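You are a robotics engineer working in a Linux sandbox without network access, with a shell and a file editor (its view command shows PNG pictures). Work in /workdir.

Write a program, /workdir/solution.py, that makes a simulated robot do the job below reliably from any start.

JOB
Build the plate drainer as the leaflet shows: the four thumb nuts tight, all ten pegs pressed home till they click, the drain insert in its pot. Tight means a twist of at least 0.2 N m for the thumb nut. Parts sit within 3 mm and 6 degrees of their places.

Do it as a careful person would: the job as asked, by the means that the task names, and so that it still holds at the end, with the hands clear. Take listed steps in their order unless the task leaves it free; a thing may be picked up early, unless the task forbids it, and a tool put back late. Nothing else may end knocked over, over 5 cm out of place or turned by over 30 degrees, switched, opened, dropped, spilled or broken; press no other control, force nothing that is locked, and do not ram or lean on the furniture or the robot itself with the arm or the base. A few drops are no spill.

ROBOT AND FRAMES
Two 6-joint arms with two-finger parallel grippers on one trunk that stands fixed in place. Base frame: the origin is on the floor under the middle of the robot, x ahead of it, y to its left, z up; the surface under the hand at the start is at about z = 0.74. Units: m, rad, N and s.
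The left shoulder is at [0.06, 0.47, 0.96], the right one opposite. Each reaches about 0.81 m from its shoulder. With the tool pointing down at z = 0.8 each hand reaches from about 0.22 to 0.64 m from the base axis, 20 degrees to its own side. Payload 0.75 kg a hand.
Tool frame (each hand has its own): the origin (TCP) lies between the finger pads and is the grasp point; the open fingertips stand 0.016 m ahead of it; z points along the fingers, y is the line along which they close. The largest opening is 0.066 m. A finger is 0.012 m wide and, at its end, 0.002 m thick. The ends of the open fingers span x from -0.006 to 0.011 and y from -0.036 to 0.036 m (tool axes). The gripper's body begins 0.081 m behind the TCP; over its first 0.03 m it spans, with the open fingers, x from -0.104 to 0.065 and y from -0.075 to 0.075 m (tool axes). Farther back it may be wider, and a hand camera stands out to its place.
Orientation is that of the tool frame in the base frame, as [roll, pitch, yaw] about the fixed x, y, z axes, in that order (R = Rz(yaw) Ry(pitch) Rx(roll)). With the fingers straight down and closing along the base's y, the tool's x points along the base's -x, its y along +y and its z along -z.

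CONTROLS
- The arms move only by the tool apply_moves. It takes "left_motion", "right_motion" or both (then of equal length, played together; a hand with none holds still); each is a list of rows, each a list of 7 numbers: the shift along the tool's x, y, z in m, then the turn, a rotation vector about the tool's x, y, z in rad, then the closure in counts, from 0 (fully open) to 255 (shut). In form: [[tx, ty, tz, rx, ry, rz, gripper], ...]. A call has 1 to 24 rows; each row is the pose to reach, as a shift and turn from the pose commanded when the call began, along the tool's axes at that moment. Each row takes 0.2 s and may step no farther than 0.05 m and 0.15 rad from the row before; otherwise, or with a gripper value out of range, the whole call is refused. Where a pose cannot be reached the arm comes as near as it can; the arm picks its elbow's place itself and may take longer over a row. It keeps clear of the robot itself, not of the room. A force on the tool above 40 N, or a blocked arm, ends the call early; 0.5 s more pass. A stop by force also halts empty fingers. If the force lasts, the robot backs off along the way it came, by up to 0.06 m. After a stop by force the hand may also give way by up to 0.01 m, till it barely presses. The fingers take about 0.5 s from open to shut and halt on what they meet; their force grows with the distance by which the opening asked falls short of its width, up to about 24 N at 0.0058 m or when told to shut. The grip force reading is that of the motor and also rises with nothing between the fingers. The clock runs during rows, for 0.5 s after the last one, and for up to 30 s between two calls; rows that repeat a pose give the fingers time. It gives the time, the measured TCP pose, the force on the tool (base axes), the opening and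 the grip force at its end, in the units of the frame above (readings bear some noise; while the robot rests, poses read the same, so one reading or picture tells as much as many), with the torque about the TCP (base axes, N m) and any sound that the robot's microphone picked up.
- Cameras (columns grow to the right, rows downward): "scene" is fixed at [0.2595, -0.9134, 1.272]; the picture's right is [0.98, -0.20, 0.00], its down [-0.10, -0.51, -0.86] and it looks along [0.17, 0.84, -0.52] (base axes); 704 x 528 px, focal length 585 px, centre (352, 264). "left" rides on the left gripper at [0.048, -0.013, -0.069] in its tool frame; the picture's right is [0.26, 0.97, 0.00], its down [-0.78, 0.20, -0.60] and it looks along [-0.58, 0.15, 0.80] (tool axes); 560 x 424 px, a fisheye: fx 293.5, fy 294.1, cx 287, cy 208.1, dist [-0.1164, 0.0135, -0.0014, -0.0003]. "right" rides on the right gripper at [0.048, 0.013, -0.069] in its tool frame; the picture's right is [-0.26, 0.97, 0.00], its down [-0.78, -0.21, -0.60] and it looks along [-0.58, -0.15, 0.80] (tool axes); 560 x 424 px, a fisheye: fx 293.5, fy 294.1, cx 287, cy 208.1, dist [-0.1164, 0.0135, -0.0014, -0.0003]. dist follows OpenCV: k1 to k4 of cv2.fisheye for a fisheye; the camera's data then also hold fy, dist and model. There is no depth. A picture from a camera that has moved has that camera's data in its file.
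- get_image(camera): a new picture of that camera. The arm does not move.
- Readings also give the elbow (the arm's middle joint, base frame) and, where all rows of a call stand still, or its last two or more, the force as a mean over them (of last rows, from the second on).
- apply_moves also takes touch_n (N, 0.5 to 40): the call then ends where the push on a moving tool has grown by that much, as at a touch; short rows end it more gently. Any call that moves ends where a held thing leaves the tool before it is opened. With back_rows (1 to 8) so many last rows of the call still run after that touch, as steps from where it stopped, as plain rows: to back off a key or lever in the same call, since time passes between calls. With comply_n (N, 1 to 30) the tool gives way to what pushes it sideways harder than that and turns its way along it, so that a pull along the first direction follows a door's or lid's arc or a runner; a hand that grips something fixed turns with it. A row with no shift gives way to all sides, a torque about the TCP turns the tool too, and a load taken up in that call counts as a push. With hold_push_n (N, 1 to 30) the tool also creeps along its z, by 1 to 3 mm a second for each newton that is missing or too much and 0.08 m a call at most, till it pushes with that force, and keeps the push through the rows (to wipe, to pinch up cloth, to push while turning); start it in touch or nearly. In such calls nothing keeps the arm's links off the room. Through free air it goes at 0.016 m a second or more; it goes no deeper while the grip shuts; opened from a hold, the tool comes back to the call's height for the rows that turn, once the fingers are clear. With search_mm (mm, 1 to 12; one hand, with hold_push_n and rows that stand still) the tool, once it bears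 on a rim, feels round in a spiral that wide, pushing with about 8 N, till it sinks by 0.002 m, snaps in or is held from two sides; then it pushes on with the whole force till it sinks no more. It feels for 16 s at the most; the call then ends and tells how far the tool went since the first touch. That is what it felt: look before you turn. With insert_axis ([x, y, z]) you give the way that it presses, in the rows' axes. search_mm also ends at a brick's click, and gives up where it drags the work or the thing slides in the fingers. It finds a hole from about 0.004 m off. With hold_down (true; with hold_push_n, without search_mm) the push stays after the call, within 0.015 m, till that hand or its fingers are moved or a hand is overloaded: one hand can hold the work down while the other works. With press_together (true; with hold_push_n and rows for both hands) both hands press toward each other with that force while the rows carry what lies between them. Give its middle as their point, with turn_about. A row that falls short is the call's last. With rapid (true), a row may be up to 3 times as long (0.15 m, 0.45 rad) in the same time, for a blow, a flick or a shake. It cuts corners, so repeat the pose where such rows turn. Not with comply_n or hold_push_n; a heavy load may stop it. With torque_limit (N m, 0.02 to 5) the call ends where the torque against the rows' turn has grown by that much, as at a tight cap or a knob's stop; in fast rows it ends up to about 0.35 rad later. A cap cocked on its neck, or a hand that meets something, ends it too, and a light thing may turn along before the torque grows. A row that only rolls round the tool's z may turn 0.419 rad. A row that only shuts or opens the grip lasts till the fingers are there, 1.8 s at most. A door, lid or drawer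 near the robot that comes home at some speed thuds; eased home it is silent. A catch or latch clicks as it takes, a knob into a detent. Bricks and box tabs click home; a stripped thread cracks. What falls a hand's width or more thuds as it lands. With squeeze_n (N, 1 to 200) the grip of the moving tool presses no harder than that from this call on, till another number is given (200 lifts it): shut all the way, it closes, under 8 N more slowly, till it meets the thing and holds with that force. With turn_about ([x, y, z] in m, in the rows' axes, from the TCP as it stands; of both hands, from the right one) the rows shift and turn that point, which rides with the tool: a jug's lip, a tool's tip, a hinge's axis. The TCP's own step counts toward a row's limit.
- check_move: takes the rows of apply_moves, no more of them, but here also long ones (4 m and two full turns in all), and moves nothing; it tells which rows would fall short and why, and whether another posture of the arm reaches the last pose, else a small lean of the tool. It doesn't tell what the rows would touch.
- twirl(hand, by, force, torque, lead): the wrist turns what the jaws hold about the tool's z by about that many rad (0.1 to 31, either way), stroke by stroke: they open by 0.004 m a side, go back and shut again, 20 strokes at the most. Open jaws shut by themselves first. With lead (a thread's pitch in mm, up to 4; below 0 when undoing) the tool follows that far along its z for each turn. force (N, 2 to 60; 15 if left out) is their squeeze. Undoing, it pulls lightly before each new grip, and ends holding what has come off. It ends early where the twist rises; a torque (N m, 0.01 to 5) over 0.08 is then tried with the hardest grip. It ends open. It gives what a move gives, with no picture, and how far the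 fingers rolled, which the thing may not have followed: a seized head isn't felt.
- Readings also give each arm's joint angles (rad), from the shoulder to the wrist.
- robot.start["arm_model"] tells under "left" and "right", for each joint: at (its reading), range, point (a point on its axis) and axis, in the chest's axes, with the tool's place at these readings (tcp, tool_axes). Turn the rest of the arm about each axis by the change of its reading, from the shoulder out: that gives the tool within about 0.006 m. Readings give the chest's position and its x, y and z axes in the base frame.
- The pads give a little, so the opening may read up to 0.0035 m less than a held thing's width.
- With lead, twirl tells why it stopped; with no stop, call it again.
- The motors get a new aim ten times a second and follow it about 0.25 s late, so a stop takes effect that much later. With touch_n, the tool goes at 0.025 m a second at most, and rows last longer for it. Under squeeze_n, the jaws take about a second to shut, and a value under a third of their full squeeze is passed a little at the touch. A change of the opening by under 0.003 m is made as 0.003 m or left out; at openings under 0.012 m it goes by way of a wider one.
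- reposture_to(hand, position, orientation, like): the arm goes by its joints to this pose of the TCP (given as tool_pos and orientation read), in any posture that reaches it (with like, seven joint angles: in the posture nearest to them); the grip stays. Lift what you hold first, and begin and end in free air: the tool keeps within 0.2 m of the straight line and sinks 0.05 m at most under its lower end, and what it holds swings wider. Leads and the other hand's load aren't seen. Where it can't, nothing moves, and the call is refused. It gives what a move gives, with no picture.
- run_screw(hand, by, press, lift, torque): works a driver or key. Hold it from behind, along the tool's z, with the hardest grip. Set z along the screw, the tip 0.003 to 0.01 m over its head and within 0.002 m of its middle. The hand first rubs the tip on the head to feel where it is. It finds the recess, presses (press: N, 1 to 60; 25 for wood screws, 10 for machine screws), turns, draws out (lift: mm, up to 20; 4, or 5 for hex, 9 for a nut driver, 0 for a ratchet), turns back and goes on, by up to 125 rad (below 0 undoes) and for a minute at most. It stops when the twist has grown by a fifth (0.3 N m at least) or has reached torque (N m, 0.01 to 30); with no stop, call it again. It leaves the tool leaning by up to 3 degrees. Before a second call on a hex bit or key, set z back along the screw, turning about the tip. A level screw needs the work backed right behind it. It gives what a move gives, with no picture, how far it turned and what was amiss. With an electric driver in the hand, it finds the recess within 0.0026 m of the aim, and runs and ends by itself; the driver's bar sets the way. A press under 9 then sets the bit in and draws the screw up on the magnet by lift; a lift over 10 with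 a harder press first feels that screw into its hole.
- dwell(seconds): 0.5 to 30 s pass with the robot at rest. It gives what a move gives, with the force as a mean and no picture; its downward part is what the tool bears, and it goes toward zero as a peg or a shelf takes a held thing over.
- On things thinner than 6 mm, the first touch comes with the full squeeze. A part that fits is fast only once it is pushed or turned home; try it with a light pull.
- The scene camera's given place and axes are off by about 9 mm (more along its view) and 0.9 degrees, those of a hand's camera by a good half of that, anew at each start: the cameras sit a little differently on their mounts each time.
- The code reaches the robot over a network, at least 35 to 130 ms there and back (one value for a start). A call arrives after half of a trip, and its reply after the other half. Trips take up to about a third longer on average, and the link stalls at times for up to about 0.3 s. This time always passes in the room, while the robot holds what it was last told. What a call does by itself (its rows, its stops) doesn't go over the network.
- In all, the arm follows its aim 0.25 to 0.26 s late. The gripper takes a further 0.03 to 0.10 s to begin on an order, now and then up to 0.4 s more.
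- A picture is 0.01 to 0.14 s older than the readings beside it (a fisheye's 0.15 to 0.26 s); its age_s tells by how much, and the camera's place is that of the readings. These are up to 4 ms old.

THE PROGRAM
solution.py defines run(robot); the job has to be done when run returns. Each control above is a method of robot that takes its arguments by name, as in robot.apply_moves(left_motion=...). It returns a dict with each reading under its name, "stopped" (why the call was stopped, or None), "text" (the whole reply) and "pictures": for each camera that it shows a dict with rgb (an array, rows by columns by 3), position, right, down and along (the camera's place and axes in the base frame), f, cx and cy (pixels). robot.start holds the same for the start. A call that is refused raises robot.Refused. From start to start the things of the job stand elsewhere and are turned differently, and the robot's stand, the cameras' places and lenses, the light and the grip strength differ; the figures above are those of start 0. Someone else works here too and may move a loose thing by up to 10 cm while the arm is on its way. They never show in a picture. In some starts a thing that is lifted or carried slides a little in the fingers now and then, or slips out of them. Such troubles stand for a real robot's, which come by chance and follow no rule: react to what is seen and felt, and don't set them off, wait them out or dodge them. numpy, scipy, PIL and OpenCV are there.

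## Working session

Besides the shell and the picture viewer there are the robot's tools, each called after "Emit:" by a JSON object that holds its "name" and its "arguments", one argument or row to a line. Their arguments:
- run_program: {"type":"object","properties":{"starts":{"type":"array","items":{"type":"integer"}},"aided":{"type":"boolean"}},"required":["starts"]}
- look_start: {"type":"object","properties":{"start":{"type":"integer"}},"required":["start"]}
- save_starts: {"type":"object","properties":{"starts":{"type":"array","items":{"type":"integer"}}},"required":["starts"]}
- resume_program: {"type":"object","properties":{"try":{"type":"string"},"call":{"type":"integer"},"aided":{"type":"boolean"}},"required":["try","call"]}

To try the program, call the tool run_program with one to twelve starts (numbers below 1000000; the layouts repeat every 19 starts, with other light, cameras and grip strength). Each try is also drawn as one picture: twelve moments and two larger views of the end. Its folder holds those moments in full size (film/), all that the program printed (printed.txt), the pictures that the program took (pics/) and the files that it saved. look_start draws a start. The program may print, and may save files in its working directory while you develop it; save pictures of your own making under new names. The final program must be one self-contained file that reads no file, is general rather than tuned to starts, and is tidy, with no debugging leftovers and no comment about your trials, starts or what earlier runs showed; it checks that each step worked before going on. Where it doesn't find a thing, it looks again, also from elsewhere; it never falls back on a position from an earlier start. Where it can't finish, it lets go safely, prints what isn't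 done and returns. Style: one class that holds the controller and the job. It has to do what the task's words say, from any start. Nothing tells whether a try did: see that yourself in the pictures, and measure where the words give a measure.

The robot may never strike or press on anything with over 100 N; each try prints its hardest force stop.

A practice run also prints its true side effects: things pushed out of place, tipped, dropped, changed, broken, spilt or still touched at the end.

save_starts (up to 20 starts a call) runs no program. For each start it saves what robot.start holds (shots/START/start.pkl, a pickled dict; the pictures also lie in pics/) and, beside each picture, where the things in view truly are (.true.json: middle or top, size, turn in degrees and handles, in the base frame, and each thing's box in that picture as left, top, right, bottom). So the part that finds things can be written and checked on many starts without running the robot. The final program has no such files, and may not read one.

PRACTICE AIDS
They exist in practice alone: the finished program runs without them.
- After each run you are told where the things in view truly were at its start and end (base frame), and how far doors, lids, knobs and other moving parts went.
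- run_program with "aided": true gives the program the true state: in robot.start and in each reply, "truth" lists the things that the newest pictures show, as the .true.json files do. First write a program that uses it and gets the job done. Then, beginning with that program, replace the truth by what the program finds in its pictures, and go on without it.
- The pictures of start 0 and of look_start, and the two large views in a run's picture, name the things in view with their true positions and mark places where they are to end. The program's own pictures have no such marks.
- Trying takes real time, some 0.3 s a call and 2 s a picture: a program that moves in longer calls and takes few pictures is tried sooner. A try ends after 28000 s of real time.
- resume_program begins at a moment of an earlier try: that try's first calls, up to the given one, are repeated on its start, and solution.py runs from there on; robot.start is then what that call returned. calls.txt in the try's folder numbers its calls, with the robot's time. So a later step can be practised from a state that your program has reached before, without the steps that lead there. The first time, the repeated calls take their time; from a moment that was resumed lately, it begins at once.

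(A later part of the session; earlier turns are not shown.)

```bash
cd /workdir && dev/lg 046_start55 'install peg 3 of the near' 100 170 | grep -A75 '> press' | head -75; grep -h 'standing.*peg' runs/046_start5[259]/log.txt runs/044_start4[69]/log.txt | awk '{printf "%s%s%s:%.1f ", substr($3,1,1), $7, substr($10,1,1), $NF*1000} END{print ""}'
```

```text
> press peg@(334.8,82.2,815.7) l0 peg 3 of the near row
#805 1312.3 R20 (289.4,-420.1,1019.8) s0.350 q0.17 F[8,3,2] Tz0.04 w23.4
#806 1313.6 R3 (289.1,-420.3,1019.6) s0.350 q0.17 F[7,3,1] Tz-0.03 w23.4 e(-0.9,-0.3,-0.4) 002220
#807 1317.6 L17 (336.9,78.7,896.7) s0.496 q-0.02 F[1,-1,3] Tz-0.02 w35.8 e(-0.2,-0.2,0.7) 022102
- sight_base  = (376.2,40.1,740.3)l0 [1 fits s0.90 n113 d(0.2,0.0,0.3) r(-0.4,-0.0,-4.2)]
- aim peg 3 of the near row = (335.2,83.1,809.0)l0 [4 fits s0.90 n113 d(0.2,0.0,0.3) r(-0.4,-0.0,-4.2)]
- standing left peg@(334.8,82.2,815.7) l0 peg 3 of the near row = 0.01156 
#809 1319.2 L1 (336.5,78.8,897.2) s0.497 q-0.02 F[3,-3,0] Tz-0.02 w0.0
#810 1320.4 L3 (336.1,81.4,883.8) s0.491 q-0.02 F[0,-2,3] Tz-0.04 w0.0 e(-0.1,-0.9,-0.1) 222102
#811 1322.2 L6 (335.9,82.8,871.0) s0.486 q-0.02 F[-1,2,8] Tz0.04 w0.0 e(-0.3,0.5,0.8) 222101
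#812 1323.4 L3 (336.7,81.8,870.2) s0.485 q-0.02 F[-2,2,13] Tz0.01 w0.0 e(0.5,-0.6,1.2) 121100
#813 1324.6 L3 (336.7,83.6,866.2) s0.485 q-0.02 F[0,1,15] Tz0.02 w0.0 HEARD snap e(0.5,1.2,-2.0) 121120
#814 1326.0 L4 (336.7,82.7,886.4) s0.490 q-0.02 F[0,0,-4] Tz-0.03 w0.0 e(-0.1,-0.8,0.2) 100121
#815 1328.1 L7 (337.6,79.4,890.1) s0.494 q-0.02 F[-5,7,0] Tz0.01 w35.8 e(0.1,-0.4,0.8) 120021
- sight_base  = (376.3,40.3,740.1)l0 [1 fits s0.91 n109 d(-0.0,-0.5,0.1) r(-1.2,0.2,-1.5)]
- aim peg 3 of the near row = (335.6,82.8,807.7)l0 [4 fits s0.91 n109 d(-0.0,-0.5,0.1) r(-1.2,0.2,-1.5)]
- standing left peg@(335.2,83.0,809.0) l0 peg 3 of the near row = 0.00759 
#817 1329.2 L1 (337.5,79.4,890.6) s0.495 q-0.02 F[2,0,1] Tz-0.05 w0.0
#818 1330.5 L3 (335.6,82.1,878.6) s0.488 q-0.02 F[0,-2,3] Tz0.06 w0.0 e(-0.8,-0.6,0.1) 222101
#819 1332.2 L5 (335.3,82.9,866.5) s0.486 q-0.02 F[1,-2,8] Tz-0.05 w0.0 e(-1.1,0.3,-2.5) 222101
#820 1333.6 L4 (335.9,82.8,887.4) s0.491 q-0.03 F[2,-2,-4] Tz-0.03 w0.0 e(0.6,-0.2,0.9) 100121
#821 1335.7 L7 (337.0,80.7,890.3) s0.492 q-0.02 F[-6,7,0] Tz-0.03 w35.8 e(-0.8,1.2,1.0) 120122
- sight_base  = (376.4,40.4,740.3)l0 [1 fits s0.91 n108 d(-0.2,-0.2,0.3) r(-0.8,0.1,-0.6)]
- aim peg 3 of the near row = (335.6,82.8,807.8)l0 [4 fits s0.91 n108 d(-0.2,-0.2,0.3) r(-0.8,0.1,-0.6)]
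- standing left peg@(335.5,82.8,809.0) l0 peg 3 of the near row = 0.007502 
#823 1336.7 L1 (337.6,79.9,890.3) s0.494 q-0.02 F[2,-3,0] Tz0.02 w0.0
#824 1337.9 L3 (335.7,82.6,879.0) s0.487 q-0.02 F[1,-1,4] Tz-0.04 w0.0 e(-0.6,-0.4,0.4) 222101
#825 1339.5 L5 (336.1,83.6,866.3) s0.485 q-0.02 F[3,-4,9] Tz0.03 w0.0 e(-0.2,0.6,-2.8) 222101
#826 1341.0 L4 (335.9,83.1,885.8) s0.489 q-0.02 F[1,-1,-4] Tz-0.02 w0.0 e(-0.2,-0.5,-0.5) 100121
> press peg@(335.6,82.8,809.0) l0 peg 3 of the near row
#827 1343.0 L7 (338.5,79.9,888.9) s0.494 q-0.02 F[-6,8,-1] Tz0.01 w35.8 e(0.6,0.4,-0.4) 120121
- sight_base  = (376.3,40.6,740.3)l0 [1 fits s0.92 n106 d(-0.4,-0.0,0.3) r(-0.9,0.2,-1.4)]
- aim peg 3 of the near row = (335.5,83.0,808.0)l0 [4 fits s0.92 n106 d(-0.4,-0.0,0.3) r(-0.9,0.2,-1.4)]
- standing left peg@(335.6,82.8,809.0) l0 peg 3 of the near row = 0.007469 
#829 1344.6 L1 (338.4,79.2,889.3) s0.494 q-0.02 F[4,-5,0] Tz0.02 w0.0
#830 1345.8 L3 (336.0,83.2,878.4) s0.488 q-0.02 F[4,-6,1] Tz-0.04 w0.0 e(0.0,-0.0,-0.4) 212102
#831 1347.4 L5 (335.3,83.9,866.3) s0.485 q-0.02 F[1,-1,7] Tz0.00 w0.0 e(-0.8,0.7,-3.0) 122101
#832 1348.8 L4 (335.4,83.3,885.9) s0.491 q-0.03 F[-1,0,-5] Tz-0.02 w0.0 e(0.1,-0.7,-0.4) 100121
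#833 1350.9 L7 (337.8,79.9,889.0) s0.494 q-0.03 F[-5,7,-1] Tz-0.05 w35.8 e(0.0,0.2,-0.3) 120122
- sight_base  = (376.3,40.5,740.3)l0 [1 fits s0.91 n107 d(-0.3,-0.3,0.3) r(-0.8,0.1,-1.1)]
- aim peg 3 of the near row = (335.3,83.3,809.0)l0 [4 fits s0.91 n107 d(-0.3,-0.3,0.3) r(-0.8,0.1,-1.1)]
- standing left peg@(335.5,83.0,809.0) l0 peg 3 of the near row = 0.007253 
#835 1352.5 L1 (337.7,80.0,889.3) s0.494 q-0.03 F[3,-4,0] Tz-0.01 w0.0
#836 1353.7 L3 (335.7,83.2,880.2) s0.487 q-0.03 F[7,-9,-2] Tz0.02 w0.0 e(0.1,-0.4,0.7) 202102
#837 1355.3 L5 (335.1,84.3,866.3) s0.484 q-0.02 F[-1,0,2] Tz-0.01 w0.0 e(-0.5,0.8,-4.0) 122102
#838 1356.7 L4 (335.6,83.7,886.6) s0.490 q-0.03 F[0,1,-6] Tz-0.00 w0.0 e(0.6,-0.6,0.3) 100121
#839 1358.8 L7 (337.0,80.0,889.5) s0.493 q-0.02 F[-5,7,0] Tz-0.03 w35.8 e(-0.7,0.1,0.2) 120022
- sight_base  = (376.5,40.4,740.4)l0 [1 fits s0.91 n109 d(0.0,-0.6,0.4) r(-1.0,0.0,-2.5)]
- aim peg 3 of the near row = (335.7,83.1,808.0)l0 [4 fits s0.91 n109 d(0.0,-0.6,0.4) r(-1.0,0.0,-2.5)]
- standing left peg@(335.3,83.2,809.0) l0 peg 3 of the near row = 0.007459 
#841 1360.3 L1 (337.1,79.8,889.8) s0.493 q-0.02 F[2,-4,0] Tz-0.02 w0.0
#842 1361.5 L3 (335.0,84.0,877.9) s0.486 q-0.02 F[1,-2,3] Tz-0.01 w0.0 e(-0.7,0.4,-0.9) 222101
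#843 1363.1 L5 (334.8,84.7,866.6) s0.484 q-0.02 F[-4,5,4] Tz0.03 w0.0 e(-0.9,1.2,-2.7) 122101
#844 1364.5 L4 (335.2,84.6,886.8) s0.489 q-0.03 F[0,1,-5] Tz0.01 w0.0 e(0.4,-0.2,0.3) 100121
> pick peg@(335.6,83.1,809.0) l0 left a0.00 r0.0 o30 c2.3
#845 1366.8 L7 (338.2,80.6,885.1) s0.493 q-0.09 F[-5,8,1] Tz0.02 w50.6 e(0.0,0.6,0.1) 120100
- sight_loose peg@(335.6,83.1,809.0) l0 = None [1 fits s0.77 n48 d(-0.9,2.0,0.4) r(-0.4,1.9,-1.2)]
#847 1368.1 L3 (337.5,81.6,874.3) s0.489 q-0.08 F[0,-1,3] Tz0.01 w29.4 e(0.2,-0.4,0.9) 222001
#848 1369.5 L4 (337.6,81.7,844.1) s0.482 q-0.08 F[2,-1,4] Tz0.01 w29.4 e(0.3,-0.3,0.7) 022201
#849 1370.8 L1 (337.2,82.0,844.2) s0.482 q-0.08 F[-5,5,0] Tz-0.01 w10.6
#850 1372.9 L7 (335.0,84.8,871.1) s0.490 q-0.09 F[1,-2,-13] Tz0.01 w10.9 e(-2.3,2.8,-13.1) 100121
#851 1374.5 L5 (334.8,81.0,845.5) s0.483 q-0.08 F[-1,-2,7] Tz-0.00 w10.6 e(-2.4,-1.0,1.3) 122102
#852 1375.8 L1 (334.6,81.4,845.5) s0.483 q-0.08 F[-3,5,-2] Tz-0.02 w29.8
#853 1377.4 L5 (334.5,80.6,890.8) s0.495 q-0.08 F[0,0,-4] Tz0.02 w29.8 e(-0.3,-0.8,0.2) 100121
> find_base 
#854 1381.8 L18 (377.7,39.7,900.3) s0.510 q1.48 F[-3,3,1] Tz-0.04 w65.6 e(1.0,-1.1,0.3) 220202
#856 1386.2 L18 (376.3,40.8,900.8) s0.510 q-0.02 F[6,-6,-2] Tz0.04 w65.6 e(-0.4,-0.1,0.8) 102120
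l1f:11.7 l1f:7.3 l1f:7.3 l1f:3.9 l2f:8.2 l2f:3.5 l3f:7.6 l3f:3.0 l4f:4.5 l4f:3.2 r5f:7.7 r5f:3.2 l1n:11.6 l1n:7.5 l1n:7.3 l1n:3.8 l2n:11.9 l2n:7.4 l2n:3.8 l3n:12.0 l3n:7.5 l3n:7.6 l3n:7.5 l3n:7.4 l3n:7.4 l3n:8.1 l3n:7.6 l3n:7.6 l3n:7.9 l3n:7.6 l3n:7.4 l3n:11.3 l3n:8.2 l3n:7.7 l3n:8.1 l3n:7.6 l3n:7.5 l3n:12.3 l3n:12.1 l3n:12.1 l3n:12.1 l3n:12.2 l3n:12.1 l1f:8.3 l1f:7.2 l1f:4.0 l2f:8.2 l2f:3.8 l3f:7.9 l3f:3.7 r4f:11.5 r4f:3.8 r5f:7.8 r5f:3.5 l1n:11.5 l1n:3.9 l2n:11.5 l2n:3.9 l3n:11.6 l3n:7.6 l3n:7.5 l3n:7.5 l3n:7.3 l3n:7.5 l3n:8.2 l3n:8.0 l3n:11.5 l3n:8.2 l3n:7.9 l3n:8.0 l3n:8.5 l3n:11.6 l3n:8.3 l3n:8.4 l3n:8.1 l3n:7.8 l3n:7.6 l3n:7.8 l3n:4.0 r4n:11.5 r4n:4.0 r5n:7.9 r5n:3.7 l1f:8.4 l1f:4.0 l2f:11.3 l2f:3.9 r3f:10.9 r3f:3.4 r4f:11.4 r4f:3.6 r5f:11.2 r5f:3.8 l1n:8.5 l1n:3.6 r2n:11.6 r2n:3.7 r3n:7.6 r3n:4.0 r4n:11.3 r4n:7.4 r4n:7.4 r4n:7.4 r4n:3.8 r5n:11.7 r5n:3.7 l1f:11.4 l1f:7.0 l2f:8.5 l2f:6.8 r3f:8.3 r3f:3.5 r4f:11.1 r4f:4.0 r5f:11.1 r5f:7.0 l1n:8.7 l1n:4.0 r2n:8.0 r2n:3.9 r3n:11.6 r3n:3.7 r4n:4.0 r4n:4.0 r5n:11.3 r5n:7.4 r5n:3.9 l1f:7.8 l1f:3.4 l2f:7.8 l2f:3.4 r3f:8.4 r3f:4.0 r4f:8.4 r4f:4.0 r5f:7.8 r5f:6.8 l1n:7.9 l1n:3.7 l2n:8.2 l2n:3.9 r3n:10.6 r3n:8.4 r3n:3.9 r4n:11.1 r4n:7.0 r5n:11.6 r5n:7.4 r5n:4.1 
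```

```bash
cd /workdir && wc -l src/*.py && cat src/f_job.py
```

```text
   148 src/a_geo.py
   114 src/b_shape.py
   227 src/c_vision.py
   188 src/d_find.py
   261 src/e_plan.py
   700 src/f_job.py
   386 src/g_fit.py
  2024 total


# ---------------------------------------------------------------- the job

# The left hand's poses for the survey: x, y, z, yaw and tilt in degrees. The right mirrors them.
SURVEY = [(0.27, 0.15, 1.03, 0, 0), (0.40, 0.15, 1.00, 0, 0), (0.50, 0.15, 0.92, -20, 15),
          (0.42, 0.15, 0.90, -75, 25), (0.42, 0.19, 0.93, -140, 10), (0.42, 0.36, 0.97, -70, 10),
          (0.56, 0.40, 1.00, 0, 10), (0.56, 0.30, 0.98, 60, 0), (0.47, 0.15, 0.93, 80, -15),
          (0.47, 0.17, 0.93, 130, -28), (0.36, 0.30, 0.93, 20, 0), (0.42, 0.42, 1.02, 0, 0),
          (0.28, 0.40, 1.03, 0, 0)]
COUNTS = {"pot": 1, "peg": 10, "nut": 4, "rail": 2, "bearer": 2, "insert": 1, "board": 2}

# How far each joint stays from its aim while its angle falls, rests or rises: of itself,
# and per metre of the lever on which the hand's weight pulls at it.
LAG = np.array([[2.4, 0.7, 6.2, 2.0, 4.0, 3.3], [0, -2.8, -0.5, 0, 0.2, 0],
                [-2.6, -6.4, -7.2, -2.0, -3.6, -3.8]]) / 1000
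SAG = np.array([[0, shoulder, 0.021, 0.075, 0.06, 0] for shoulder in (0.091, 0.057, 0.022)])
STIFFNESS = np.array([100.0, 250.0, 230.0, 40.0, 130.0, 10.0])
DEAD = np.array([1.0, 1.2, 2.0, 3.0, 3.0, 3.0]) / 1000
ROLL_LIMIT = 2.85

# Where a part is tried on its seat, each time after a fresh look: outward from the shoulder or along a bar,
# and across.
PECKS = np.array([(0, 0), (0, 0), (-0.7, 0), (0.7, 0), (0, 0.7), (0, -0.7), (0, 0), (-1.4, 0), (1.4, 0),
                  (0, 1.4), (0, -1.4), (-2.2, 0), (2.2, 0), (0, 0)]) / 1000


def seats():
    """Where each part goes on the base, in the leaflet's order, and how deep it sinks to get there."""
    def seat(name, kind, u, v, z, depth, yaw=0.0):
        return Record(name=name, kind=kind, pose=shift(u, v, z) @ spin(z=yaw), depth=depth)

    (left, far), (right, near) = STUDS[0], STUDS[3]
    middle, rows = (left + right) / 2, (("far", far), ("near", near))
    sides = (("right", right), ("left", left))
    return ([seat(f"{side} bearer", "bearer", u, 0, 0.014, 0.042, np.pi / 2) for side, u in sides]
            + [seat(f"{row} rail", "rail", middle, v, 0.031, 0.026) for row, v in rows]
            + [seat(f"{row} {side} nut", "nut", u, v, 0.047, 0.008) for side, u in sides for row, v in rows]
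            + [seat(f"peg {number} of the {row} row", "peg", middle + u, v, 0.069, 0.0135)
               for row, v in rows for number, u in enumerate(PEG_HOLES, 1)]
            + [seat("pot", "pot", RING, 0, 0.046, 0.011), seat("insert", "insert", RING, 0, 0.059, 0.077)])


def raised(pose, height):
    return shift(z=height) @ pose


def between(start, goals, step, turn):
    """Evenly spaced poses along straight lines through the goals."""
    path = []
    for goal in goals:
        whole = gap(start, goal)
        count = int(max(size(whole[:3]) / step, size(whole[3:]) / turn)) + 1
        path += [nudged(start, whole * (index + 1) / count) for index in range(count)]
        start = goal
    return path


def eased(start, path):
    """A path with a gentle start and a gentle end."""
    path = [nudged(start, gap(start, path[0]) * 0.35)] + path
    return path[:-1] + [nudged(path[-2], gap(*path[-2:]) * share) for share in (0.6, 0.88, 1)]


def hand_tilt(in_hand):
    """How far the hand is tilted against the axis of a part that lies so in it."""
    return np.arctan2(in_hand[0, 2], -in_hand[2, 2])


def sight_line(seat, goal, eye):
    """The line from a camera to the mouth of a seat; for a bar, to the farther stud and along the bar alone."""
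    line = carry(goal @ sole(seat.kind), UP * seat.depth) - eye
    if seat.kind in ROUND:
        return line
    along = line @ goal[:3, 0]
    return goal[:3, 0] * (along + np.sign(along) * STUD_HOLES[seat.kind]) + UP * line[2]


def outside_base(pose, points):
    """How far points lie outside the footprint of a base that stands at a pose."""
    return (np.abs(carry(inverse(pose), points)[..., :2]) - (0.1675, 0.085)).max(-1)


class DrainerJob:
    """Controls both arms and builds the drainer."""

    def __init__(self, robot):
        self.robot = robot
        self.arms = [Record(name=name, side=side, shoulder=shift(0.06, side * 0.47, 0.96),
                            root=shift(0.06, side * 0.47, 0.96), offsets=np.zeros(6), mount=None,
                            learned=np.zeros((3, 6)), opening=0.066, held=None, in_step=False, setbacks=[])
                     for name, side in (("left", 1), ("right", -1))]
        self.things, self.open_seats = [], seats()
        self.base = self.place = self.edge = self.allowed = None
        self.ground = np.full(GRID_X.shape, TABLE + 0.13)
        self.heard = ""
        self.read(robot.start)
        for arm in self.arms:
            arm.command = arm.reading

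    # ------------------------------------------------------------ moving

    def read(self, reply):
        self.heard += str(reply.get("heard", ""))
        for arm in self.arms:
            axes = Rotation.from_euler("xyz", reply[arm.name + "_orientation"]).as_matrix()
            arm.reading = frame(reply[arm.name + "_tool_pos"], axes)
            arm.joints = backward(inverse(arm.shoulder) @ arm.reading)[0][0]
            arm.pose = arm.root @ forward(arm.joints + arm.offsets)[0]
            arm.width = reply[arm.name + "_grip_width"]
            arm.twist = -np.dot(reply[arm.name + "_ft_torque"], arm.pose[:3, 2])
            if arm.held:
                arm.held.pose = arm.pose @ arm.in_hand
        return reply

    def reposture(self, arm, pose):
        """Goes to a pose by the joints, after which the commanded pose is known exactly."""
        joints = backward(inverse(arm.root) @ pose)[0][0] - arm.offsets
        command = arm.shoulder @ forward(joints - self.lag(arm, joints, np.ones(6, int)))[0]
        with suppress(self.robot.Refused):
            self.read(self.robot.reposture_to(
                hand=arm.name, position=command[:3, 3].tolist(),
                orientation=Rotation.from_matrix(command[:3, :3]).as_euler("xyz").tolist()))
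            arm.command, arm.in_step = command, True

    def play(self, rows, **options):
        """Plays rows of six numbers per arm. Tells whether they all ran.

        Here and below, an InterruptedError names a part that is no longer where it was thought to be.
        """
        motions = {}
        for arm, steps in rows:
            counts = round(255 * (1 - arm.opening / 0.066))
            motions[arm.name + "_motion"] = [[*map(float, step), counts] for step in steps]
        reply = self.read(self.robot.apply_moves(**motions, **options))
        done = not reply["stopped"] and "short by" not in reply["text"]
        for arm, steps in rows:
            arm.command = arm.command @ twist(steps[-1]) if done else arm.reading
        for arm in self.arms:
            arm.in_step &= done
            if arm.held and arm.width < arm.hold.width - 0.0055:
                thing, arm.held = arm.held, None
                raise InterruptedError(thing)
        return done

    def send(self, plans):
        """Takes each arm through its commanded poses, in as many calls as that needs."""
        paths = [(arm, between(arm.command, commands, 0.049, 0.148)) for arm, commands in plans]
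        count = max(len(path) for _, path in paths)
        paths = [(arm, path + path[-1:] * (count - len(path))) for arm, path in paths]
        return all(self.play([(arm, [gap(np.eye(4), inverse(arm.command) @ pose)
                                     for pose in path[first:first + 20]]) for arm, path in paths])
                   for first in range(0, count, 20))

    @staticmethod
    def lag(arm, joints, way):
        """How far the joints will stay from their aims, each falling (0), resting (1) or rising (2)."""
        levers = -leverage(joints, shift(z=-0.1))[2]
        return (LAG + arm.learned + SAG * levers)[way, np.arange(6)]

    def learn(self, arm, gain):
        """Takes over a share of the lag that was not foreseen in a move through free air."""
        aim = backward(inverse(arm.shoulder) @ arm.command)[0][0]
        error = np.clip(arm.joints - aim - self.lag(arm, arm.joints, arm.way), -0.006, 0.006)
        arm.learned[arm.way, np.arange(6)] += gain * error * (arm.way != 1)
        arm.learned[1] = (arm.learned[0] + arm.learned[2]) / 2

    def steer(self, arm, poses, push=0.0):
        """The commands that make a soft arm pass through true poses and end with a downward push."""
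        passed, arm.way, aims = arm.joints, np.ones(6, int), []
        for joints in backward(inverse(arm.root) @ np.array(poses))[0] - arm.offsets:
            moved = np.abs(joints - passed) > DEAD
            arm.way = np.where(moved, np.where(joints > passed, 2, 0), arm.way)
            passed = np.where(moved, joints, passed)
            aims.append(joints - self.lag(arm, joints, arm.way))
        if push:
            aims[-1] = aims[-1] - push * leverage(joints, np.eye(4))[2] / STIFFNESS
        return list(arm.shoulder @ forward(aims))

    def move(self, arm, goals, step=0.01, push=0.0, wait=1):
        """Moves the tool along straight lines. Tells whether nothing stopped it or held it up."""
        path = between(arm.pose, goals, step, 0.135)
        commands = self.steer(arm, eased(arm.pose, path) if step > 0.02 else path, push)
        return self.send([(arm, commands + commands[-1:] * wait)]) and abs(arm.pose[2, 3] - path[-1][2, 3]) < 0.008

    def jog(self, arm, turn, rows=1, brace=0.0):
        """Turns some joints by so much. Friction holds the others, which may be braced for a push."""
        arm.way = 1 + np.sign(turn).astype(int)
        steps = arm.joints + np.outer(np.r_[1:rows + 1, rows] / rows, turn)
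        steps[-2:] -= brace * (turn == 0) * leverage(arm.joints, arm.in_hand)[2] / STIFFNESS
        return self.send([(arm, list(arm.shoulder @ forward(steps - self.lag(arm, steps[-1], arm.way))))])

    def bow(self, arm, depth, brace=0.0):
        """Lowers or raises the held part by the shoulder alone, which keeps closest to its line."""
        shoulder = -depth / leverage(arm.joints, arm.in_hand)[2, 1]
        return self.jog(arm, np.eye(6)[1] * shoulder, int(abs(depth) / 0.005) + 1, brace)

    def move_both(self, paths):
        plans = [(arm, self.steer(arm, path)) for arm, path in zip(self.arms, paths)]
        return self.send([(arm, commands + commands[-1:]) for arm, commands in plans])

    def settle(self, arm, goal, within):
        """Moves to a pose in free air, and corrects what is left over along each axis."""
        for _ in range(3):
            if not self.move(arm, [goal]):
                return False
            self.learn(arm, 0.2)
            if size(gap(arm.pose, goal)[:3] / within) < 1:
                break
        return True

    def fall_in_step(self, arm):
        """After a stop, the commanded pose is in doubt till the arm has been sent somewhere by its joints."""
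        if not arm.in_step:
            self.reposture(arm, arm.pose)

    def grip(self, arm, opening):
        """Sets the fingers, with the arm at ease where it is."""
        arm.opening = min(opening, 0.066)
        return self.send([(arm, self.steer(arm, [arm.pose]))]) and self.fingers_there(arm)

    def fingers_there(self, arm):
        if arm.opening and abs(arm.width - arm.opening) > 0.004:
            return self.play([(arm, [np.zeros(6)])])
        return True

    def land(self, without=None):
        return relief(self.ground, [thing for thing in self.things if thing is not without])

    def travel(self, arm, goal):
        """Goes to a tool pose over everything on the way, once the other arm has made room."""
        other = self.arms[arm is self.arms[0]]
        if size(other.pose[:2, 3] - other.root[:2, 3]) > 0.3:
            self.park(other)
        return self.cross(arm, goal)

    def cross(self, arm, goal):
        self.fall_in_step(arm)
        points = [BODY, fingers(max(arm.width, arm.opening))[::3]]
        if arm.held:
            points.append(carry(arm.in_hand, SKINS[arm.held.kind][::5]))
        return self.move(arm, route(arm, goal, self.land(arm.held), np.vstack(points)), step=0.044)

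    def park(self, arm):
        self.cross(arm, frame((0.29, arm.side * 0.42, 1.02), pointing(0)))

    # ------------------------------------------------------------ seeing

    def picture(self, arm):
        picture = self.robot.get_image(camera=arm.name)["pictures"][arm.name]
        rgb = cv2.GaussianBlur(picture["rgb"].astype(np.float32), (0, 0), 0.7)
        lens = {key: picture[key] for key in ("f", "fy", "cx", "cy", "dist")}
        rows, columns = np.indices(rgb.shape[:2])
        inside = np.hypot(columns - lens["cx"], rows - lens["cy"]) < 0.945 * lens["f"]
        blank = np.where(np.pad(inside[2:-2, 2:-2], 2), -9, 9).astype(np.float32)
        given = frame(picture["position"], squared([picture[key] for key in ("right", "down", "along")]))
        return Record(arm=arm, lens=lens, rgb=rgb, blank=blank, given=given, reading=arm.reading, width=arm.width)

    @staticmethod
    def register(view):
        """Works out where a view's camera truly was, and what the fingers hide in it."""
        arm = view.arm
        view.joints = backward(inverse(arm.shoulder) @ view.given @ inverse(arm.given_mount))[0][0]
        view.camera = arm.root @ forward(view.joints + arm.offsets)[0] @ arm.mount
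        view.hand = view.blank.copy()
        for part in finger_shape(view.width):
            paint(view.hand, view.lens, inverse(arm.mount), part, 9, 3)
        view.cover = view.hand
        return view

    def look(self, arm):
        return self.register(self.picture(arm))

    def survey(self, swerve):
        """Pictures of the whole table from both hands."""
        def pose(arm, x, y, z, yaw, tilt):
            return frame((x, arm.side * y, z), pointing(arm.side * np.radians(yaw + swerve), np.radians(tilt)))

        for arm in self.arms[::-1]:
            self.reposture(arm, pose(arm, *SURVEY[0]))
        views = []
        for stop in SURVEY:
            self.move_both([between(arm.pose, [pose(arm, *stop)], 0.04, 0.135) for arm in self.arms])
            views += [self.picture(arm) for arm in self.arms]
        return views

    def calibrate(self, views):
        """Finds the base, and the errors of both arms and their cameras from how they see it."""
        for arm in self.arms:
            own = [view for view in views if view.arm is arm]
            given = np.mean([inverse(view.reading) @ view.given for view in own], 0)
            arm.given_mount = frame(given[:3, 3], squared(given[:3, :3].T))
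            arm.fingers = find_fingers(own, arm.given_mount)
            arm.mount = inverse(arm.fingers) @ arm.given_mount
        base, near = None, [view for view in views if abs(view.reading[1, 3]) < 0.38]
        wide, narrow = ([0.015] * 3 + [0.05] * 3, (20, 12, 6, 4)), ([0.004] * 3 + [0.015] * 3, (10, 6, 4))
< truncated lines 306-434 >
...  """
        own = [Record(lens=view.lens, rgb=view.rgb, cover=view.hand, camera=arm.mount)]
        parts, doubt = SHAPES[arm.held.kind], [0.002, 0.0007, 0.002, 0.02, 0.05, 0.02]
        pads = np.array([0.003, 0, 0.008])
        best = None
        for x, z, pitch in [(0, 0, 0)] + list(product((-0.004, 0.004), (0, 0.006), (-0.12, 0.12))):
            result = fit(parts, shift(x, 0, z) @ spin(y=pitch) @ arm.in_hand, own, doubt, (16, 8, 4), pads)
            if best is None or result.score > best.score + 0.03:
                best = result
            if best.score > 0.6:
                break
        seen = best.score > 0.3
        if foot and seen:
            best = max((fit(parts + [FOOT], frame(pads) @ spin(y=pitch) @ frame(-pads) @ best.pose, own, doubt,
                            about=pads) for pitch in np.arange(-0.5, 0.51, 0.05)), key=lambda result: result.score)
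            seen = best.scores[-1] > 0.33
        if seen:
            arm.in_hand = best.pose
            arm.held.pose = arm.pose @ arm.in_hand
        return seen

    def look_round(self, place):
        """Pictures of a place from three sides."""
        arm = min(self.arms, key=lambda arm: size(place[:2] - arm.root[:2, 3]))
        outward = place[:2] - arm.root[:2, 3]
        over = arm.root[:2, 3] + unit(outward) * np.clip(size(outward), 0.25, 0.57)
        land, views = self.land(), []
        arm.opening = 0.066
        for turn in (-1.5, 0, 1.5):
            poses = np.array([frame((*over, z), pointing(heading(outward) + turn, 0.2, heading(outward)))
                              for z in (0.9, 0.94, 0.98, 1.02)])
            clear = clearance(land.wide, poses, np.r_[BODY, fingers(0.066)]) > 0.03
            self.travel(arm, poses[np.argmax(clear) if clear.any() else -1])
            views.append(self.look(arm))
        return views

    def search(self, kind, last_seen):
        """Looks for a part of a kind that is not accounted for: where it last was, then everywhere."""
        places = [np.array([self.edge + ahead, y]) for ahead in (0.1, 0.27) for y in (-0.45, -0.15, 0.15, 0.45)]
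        views = []
        for place in [last_seen[:2]] + sorted(places, key=lambda place: size(place - last_seen[:2])):
            views += self.look_round(place)
            found = discover(kind, 1, views[-9:], self.things, self.ground, 0.56)
            if found:
                break
        else:
            found = discover(kind, 1, views, self.things, self.ground, 0.4)
        if not found:
            raise LookupError(f"a {kind} was not found")
        self.things += found

    def persist(self, step, *arguments):
        """Tries a step. If a part goes astray in it, that part is looked for and the step gives None."""
        try:
            return step(*arguments)
        except InterruptedError as astray:
            thing, = astray.args
        self.things = [other for other in self.things if other is not thing]
        if outside_base(self.base.pose, thing.pose[:3, 3]) < 0.03:
            self.find_base()
        return self.search(thing.kind, thing.pose[:3, 3])

    # ------------------------------------------------------------ handling

    def pick(self, thing, way):
        """Takes a part up, after a look from close by."""
        arm, tool = way.arm, thing.pose @ way.tool
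        arm.opening = 0.066 if thing.kind != "peg" else 0.05
        if self.travel(arm, raised(tool, 0.042)):
            self.sight_loose(thing, self.look(arm))
            tool, arm.opening = thing.pose @ way.tool, way.grip.opening
            if (self.settle(arm, raised(tool, 0.03), (0.0015, 0.0015, 0.02)) and self.move(arm, [tool], step=0.012)
                    and self.grip(arm, 0) and abs(arm.width - way.grip.width + 0.0015) < 0.0045):
                slip, taken = carry(inverse(arm.pose), tool[:3, 3]) * [1, 0, 1], arm.pose
                arm.held, arm.hold, arm.in_hand, arm.source = thing, way.grip, shift(*slip) @ way.held, thing.pose
                if self.move(arm, [raised(taken, 0.04 if thing.kind == "peg" else 0.025)], step=0.008):
                    return
                self.move(arm, [taken], step=0.008)
        arm.setbacks.append(tool)
        self.let_go(arm, way.grip.opening)
        raise InterruptedError(thing)

    def let_go(self, arm, opening):
        """Opens the fingers and draws them back."""
        arm.held = None
        self.grip(arm, opening)
        self.fall_in_step(arm)
        back = arm.pose @ shift(z=-0.015)
        self.move(arm, [back, raised(back, 0.03)], step=0.015)

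    def put_down(self, arm, released, rested):
        """Sets the held part down at a pose, and sees how it has come to rest."""
        thing = arm.held
        tool = released @ inverse(arm.in_hand)
        self.travel(arm, raised(tool, 0.025))
        self.sight_held(arm, self.look(arm))
        pose = resting(thing.kind, released[:3, 3], tool[:3, :3] @ arm.in_hand[:3, :3],
                       underside(thing.kind, released))
        self.move(arm, [pose @ inverse(arm.in_hand)], step=0.008)
        thing.pose = frame((*thing.pose[:2, 3], rested[2, 3]), rested[:3, :3])
        self.let_go(arm, arm.hold.width + 0.016)
        self.sight_loose(thing, self.look(arm))

    def best_staging(self, thing, takes, ends, keep_out=False):
        """The best of the promising ways to put a part down that pass a full check."""
        land, passed = self.land(thing), []
        for plan in staging(self.arms, thing, takes, ends, land, self.allowed & ~np.bool_(keep_out))[:1500]:
            take = plan.take
            if any(size(plan.rested[:3, 3] - other.rested[:3, 3]) < 0.01 and other.total < np.inf for other in passed):
                continue
            tool = raised(plan.released @ inverse(take.held), 0.004 * bool(take.arm.held))
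            plan.total = plan.cost + cheapest(take.arm, tool[None], take.grip.width + 0.016, land)[0]
            if plan.total < np.inf:
                then = ways(self.arms, thing.kind, plan.rested, land, lambda arm: ends[arm.name])
                plan.total += then[0].cost if then else 30 if plan.direct else 0
                passed.append(plan)
                if len(passed) == 8:
                    break
        return min(passed, key=lambda plan: plan.total, default=None)

    def takes(self, thing, without=None):
        """The ways to take a part up with any grip; if there are none, those that leave less room."""
        def any_grip(_):
            return GRIPS[thing.kind]

        others = [other for other in self.things if other is not thing and other is not without]
        return (ways(self.arms, thing.kind, thing.pose, self.land(without), any_grip)
                or ways(self.arms, thing.kind, thing.pose,
                        lenient(relief(self.ground, others), 0.006 if thing.kind == "nut" else 0.002), any_grip, True))

    def restage(self, thing, ends=None, keep_out=False):
        """Moves a part to a better place and rights it as far as one grip allows. Tells whether it could."""
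        if ends is None:
            seat = next(seat for seat in self.open_seats + seats() if seat.kind == thing.kind)
            ends = endings(self.arms, seat.kind, self.place @ seat.pose, relief(self.ground, []))
        takes = self.takes(thing)
        plan = takes and self.best_staging(thing, takes, ends, keep_out)
        if plan:
            self.pick(thing, plan.take)
            self.put_down(plan.take.arm, plan.released, plan.rested)
        return bool(plan)

    def make_room(self, thing, keep_out=False):
        """Moves away a loose neighbour of a part that the hand cannot get at, or else looks at it again."""
        def hindrance(other):
            return not self.takes(thing, other), size(other.pose[:2, 3] - thing.pose[:2, 3]) - other.pose[2, 3]

        near = [other for other in self.loose() if other is not thing
                and size(other.pose[:2, 3] - thing.pose[:2, 3]) < 0.2]
        keep_out = keep_out | (np.hypot(GRID_X - thing.pose[0, 3], GRID_Y - thing.pose[1, 3]) < 0.2)
        if not any(self.restage(other, keep_out=keep_out) for other in sorted(near, key=hindrance)):
            raise InterruptedError(thing)

    def shove_off(self, thing, keep_out):
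        if not self.restage(thing, keep_out=keep_out):
            self.make_room(thing, keep_out)

    def set_aside(self, arm, ends):
        """Puts the held part down where it can be taken afresh."""
        take = Record(arm=arm, grip=arm.hold, held=arm.in_hand, cost=0.0)
        plan = self.best_staging(arm.held, [take], ends) or Record(released=arm.source, rested=arm.source)
        self.put_down(arm, plan.released, plan.rested)

    def swivel(self, arm, tilt):
        """Stands the held peg on its foot and swings the hand round its cap, to another tilt."""
        def swung(pose, cap, angle):
            return pose @ frame(cap) @ spin(y=angle) @ frame(-cap)

        land, cap = self.land(arm.held), carry(arm.in_hand, [0, 0, 0.031])
        angle = hand_tilt(arm.in_hand) - tilt
        spots = level_spots(land, self.allowed, 0.03, 0.03, 0)
        stands = np.array([shift(x, y, z + 0.0425) @ turn for x, y, z, _ in spots for turn in TURNINGS["peg"][::2]])
        tools = stands @ inverse(arm.in_hand)
        extra = (strain(arm, swung(tools, cap, -angle)) + np.repeat(spots[:, 3], 12)
                 + 3 * size(stands[:, :2, 3] - arm.pose[:2, 3]))
        cost, index = cheapest(arm, tools, arm.hold.width, land, extra)
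        if cost == np.inf:
            return
        self.travel(arm, raised(tools[index], 0.02))
        self.move(arm, [raised(tools[index], -0.007)], step=0.008)
        start = raised(arm.pose, -0.0045)
        self.move(arm, [swung(start, cap, -angle * share) for share in np.arange(1, 9) / 8])
        arm.in_hand = swung(np.eye(4), cap, angle) @ arm.in_hand
        self.move(arm, [raised(arm.pose, 0.02)])

    # ------------------------------------------------------------ drawing the base near

    def work_place(self):
        """Where the base is in reach of both upright hands: at the table's edge, between the boards."""
        def merit(pose):
            room = [outside_base(pose, carry(board.pose, SKINS["board"][::7])).min() for board in self.of_kind("board")]
            return min(room + [0.008]) - 0.2 * abs(pose[1, 3] + 0.015)

        return max((frame((max(self.edge + 0.08, 0.38), y, TABLE), rot(-UP * np.pi / 2))
                    for y in np.arange(-0.06, 0.06, 0.002)), key=merit)

    def bring_base(self):
        """Clears the way, and slides the base to the work place. With parts on it, it may be farther off."""
        goal, laden = self.place, any(thing.seat for thing in self.things)
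        for _ in range(16):
            miss = gap(self.base.pose, goal) / (4 if laden else 1)
            if size(miss[:2]) < 0.008 and abs(miss[5]) < 0.05:
                return
            path = [self.base.pose] + between(self.base.pose, [goal], 0.02, 0.04)
            margins = [(min(outside_base(pose, carry(thing.pose, SKINS[thing.kind][::5])).min() for pose in path), thing)
                       for thing in self.loose()]
            margin, nearest = min(margins, key=lambda pair: pair[0], default=(1.0, None))
            holds = margin > 0.006 and self.rim_holds(path)
            if holds:
                self.drag(goal, holds)
                continue
            if margin > 0.006 and laden:
                return
            if margin > 0.006:
                nearest = min(margins, key=lambda pair: pair[0] - 0.08 * (pair[1].kind in ("pot", "insert")))[1]
            grid = np.dstack([GRID_X, GRID_Y, GRID_X])
            sweep = np.min([outside_base(pose, grid) for pose in path], 0)
            self.persist(self.shove_off, nearest, sweep < (0.12 if nearest.kind in ("pot", "insert") else 0.025))
        raise LookupError("the base could not be drawn near")

    def rim_holds(self, path):
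        """For each arm, a tool pose on its own half of the base's near rim that is free all along a path."""
        holds, land = [], self.land(self.base)
        for arm in self.arms:
            tools = np.array([shift(-arm.side * u, -0.083, 0.0105) @ spin(z=end) @ spin(y=tilt) @ frame(axes=DOWN)
                              @ shift(-0.004, 0, -0.0145)
                              for u in np.arange(0.09, 0.145, 0.01) for end in (0, np.pi)
                              for tilt in (0, 0.15, -0.15, 0.3, -0.3, -0.45)])
            cost = np.array([0 if (arm.side * carry(tool, BODY)[:, 0]).max() < -0.018 else np.inf for tool in tools])
            for pose in path[::2] + path[-1:]:
                free = ((clearance(land.wide, pose @ tools, BODY) > 0.008)
                        & (clearance(land.tight, pose @ tools, fingers(0.02)[::2]) > 0))
                cost = np.maximum(cost, np.where(free, strain(arm, pose @ tools), np.inf))
            if cost.min() == np.inf:
                return None
            holds.append(tools[cost.argmin()])
        return holds

    def drag(self, goal, holds):
        """Slides the base by its near rim, with one hand toward each end."""
        for arm, hold in zip(self.arms, holds):
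            arm.opening = 0.05
            self.cross(arm, raised(self.base.pose @ hold, 0.05))
        for arm, hold in zip(self.arms, holds):
            expected = self.base.pose
            seen = self.sight_base(self.look(arm))
            if seen is None or size(gap(expected, seen)[:2]) > 0.012:
                self.let_go_both()
                self.find_base()
                return
            arm.opening = 0.02
            self.settle(arm, raised(seen @ hold, 0.02), (0.002, 0.002, 0.02))
            self.move(arm, [seen @ hold], step=0.008)
        for arm in self.arms:
            self.grip(arm, 0)
        path = between(self.base.pose, [goal], 0.012, 0.03)
        self.move_both([[pose @ inverse(self.base.pose) @ arm.pose for pose in path] for arm in self.arms])
        self.shift_base(goal)
        self.let_go_both()
        if all(self.sight_base(self.look(arm)) is None for arm in self.arms):
            self.find_base()

    def let_go_both(self):
        for arm in self.arms:
            self.grip(arm, max(arm.opening, 0.02))
        self.move_both([between(arm.pose, [raised(arm.pose, 0.07)], 0.02, 0.1) for arm in self.arms])

    def find_base(self):
        """Looks for the base from three sides, anywhere near where it last was."""
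        views = self.look_round(self.base.pose[:3, 3])
        spotted = [pose for view in views for pose in spot_base(view, self.base.pose, 0.13, 0.8)]
        rough = self.fit_base([self.base.pose] + spotted, views).pose
        result = self.fit_base([rough @ shift(x, y) for x in np.arange(-3, 4) * 0.025 for y in (0, -0.025, 0.025)], views)
        if result.score < 0.45:
            raise LookupError("the base was lost from sight")
        self.shift_base(result.pose)
```

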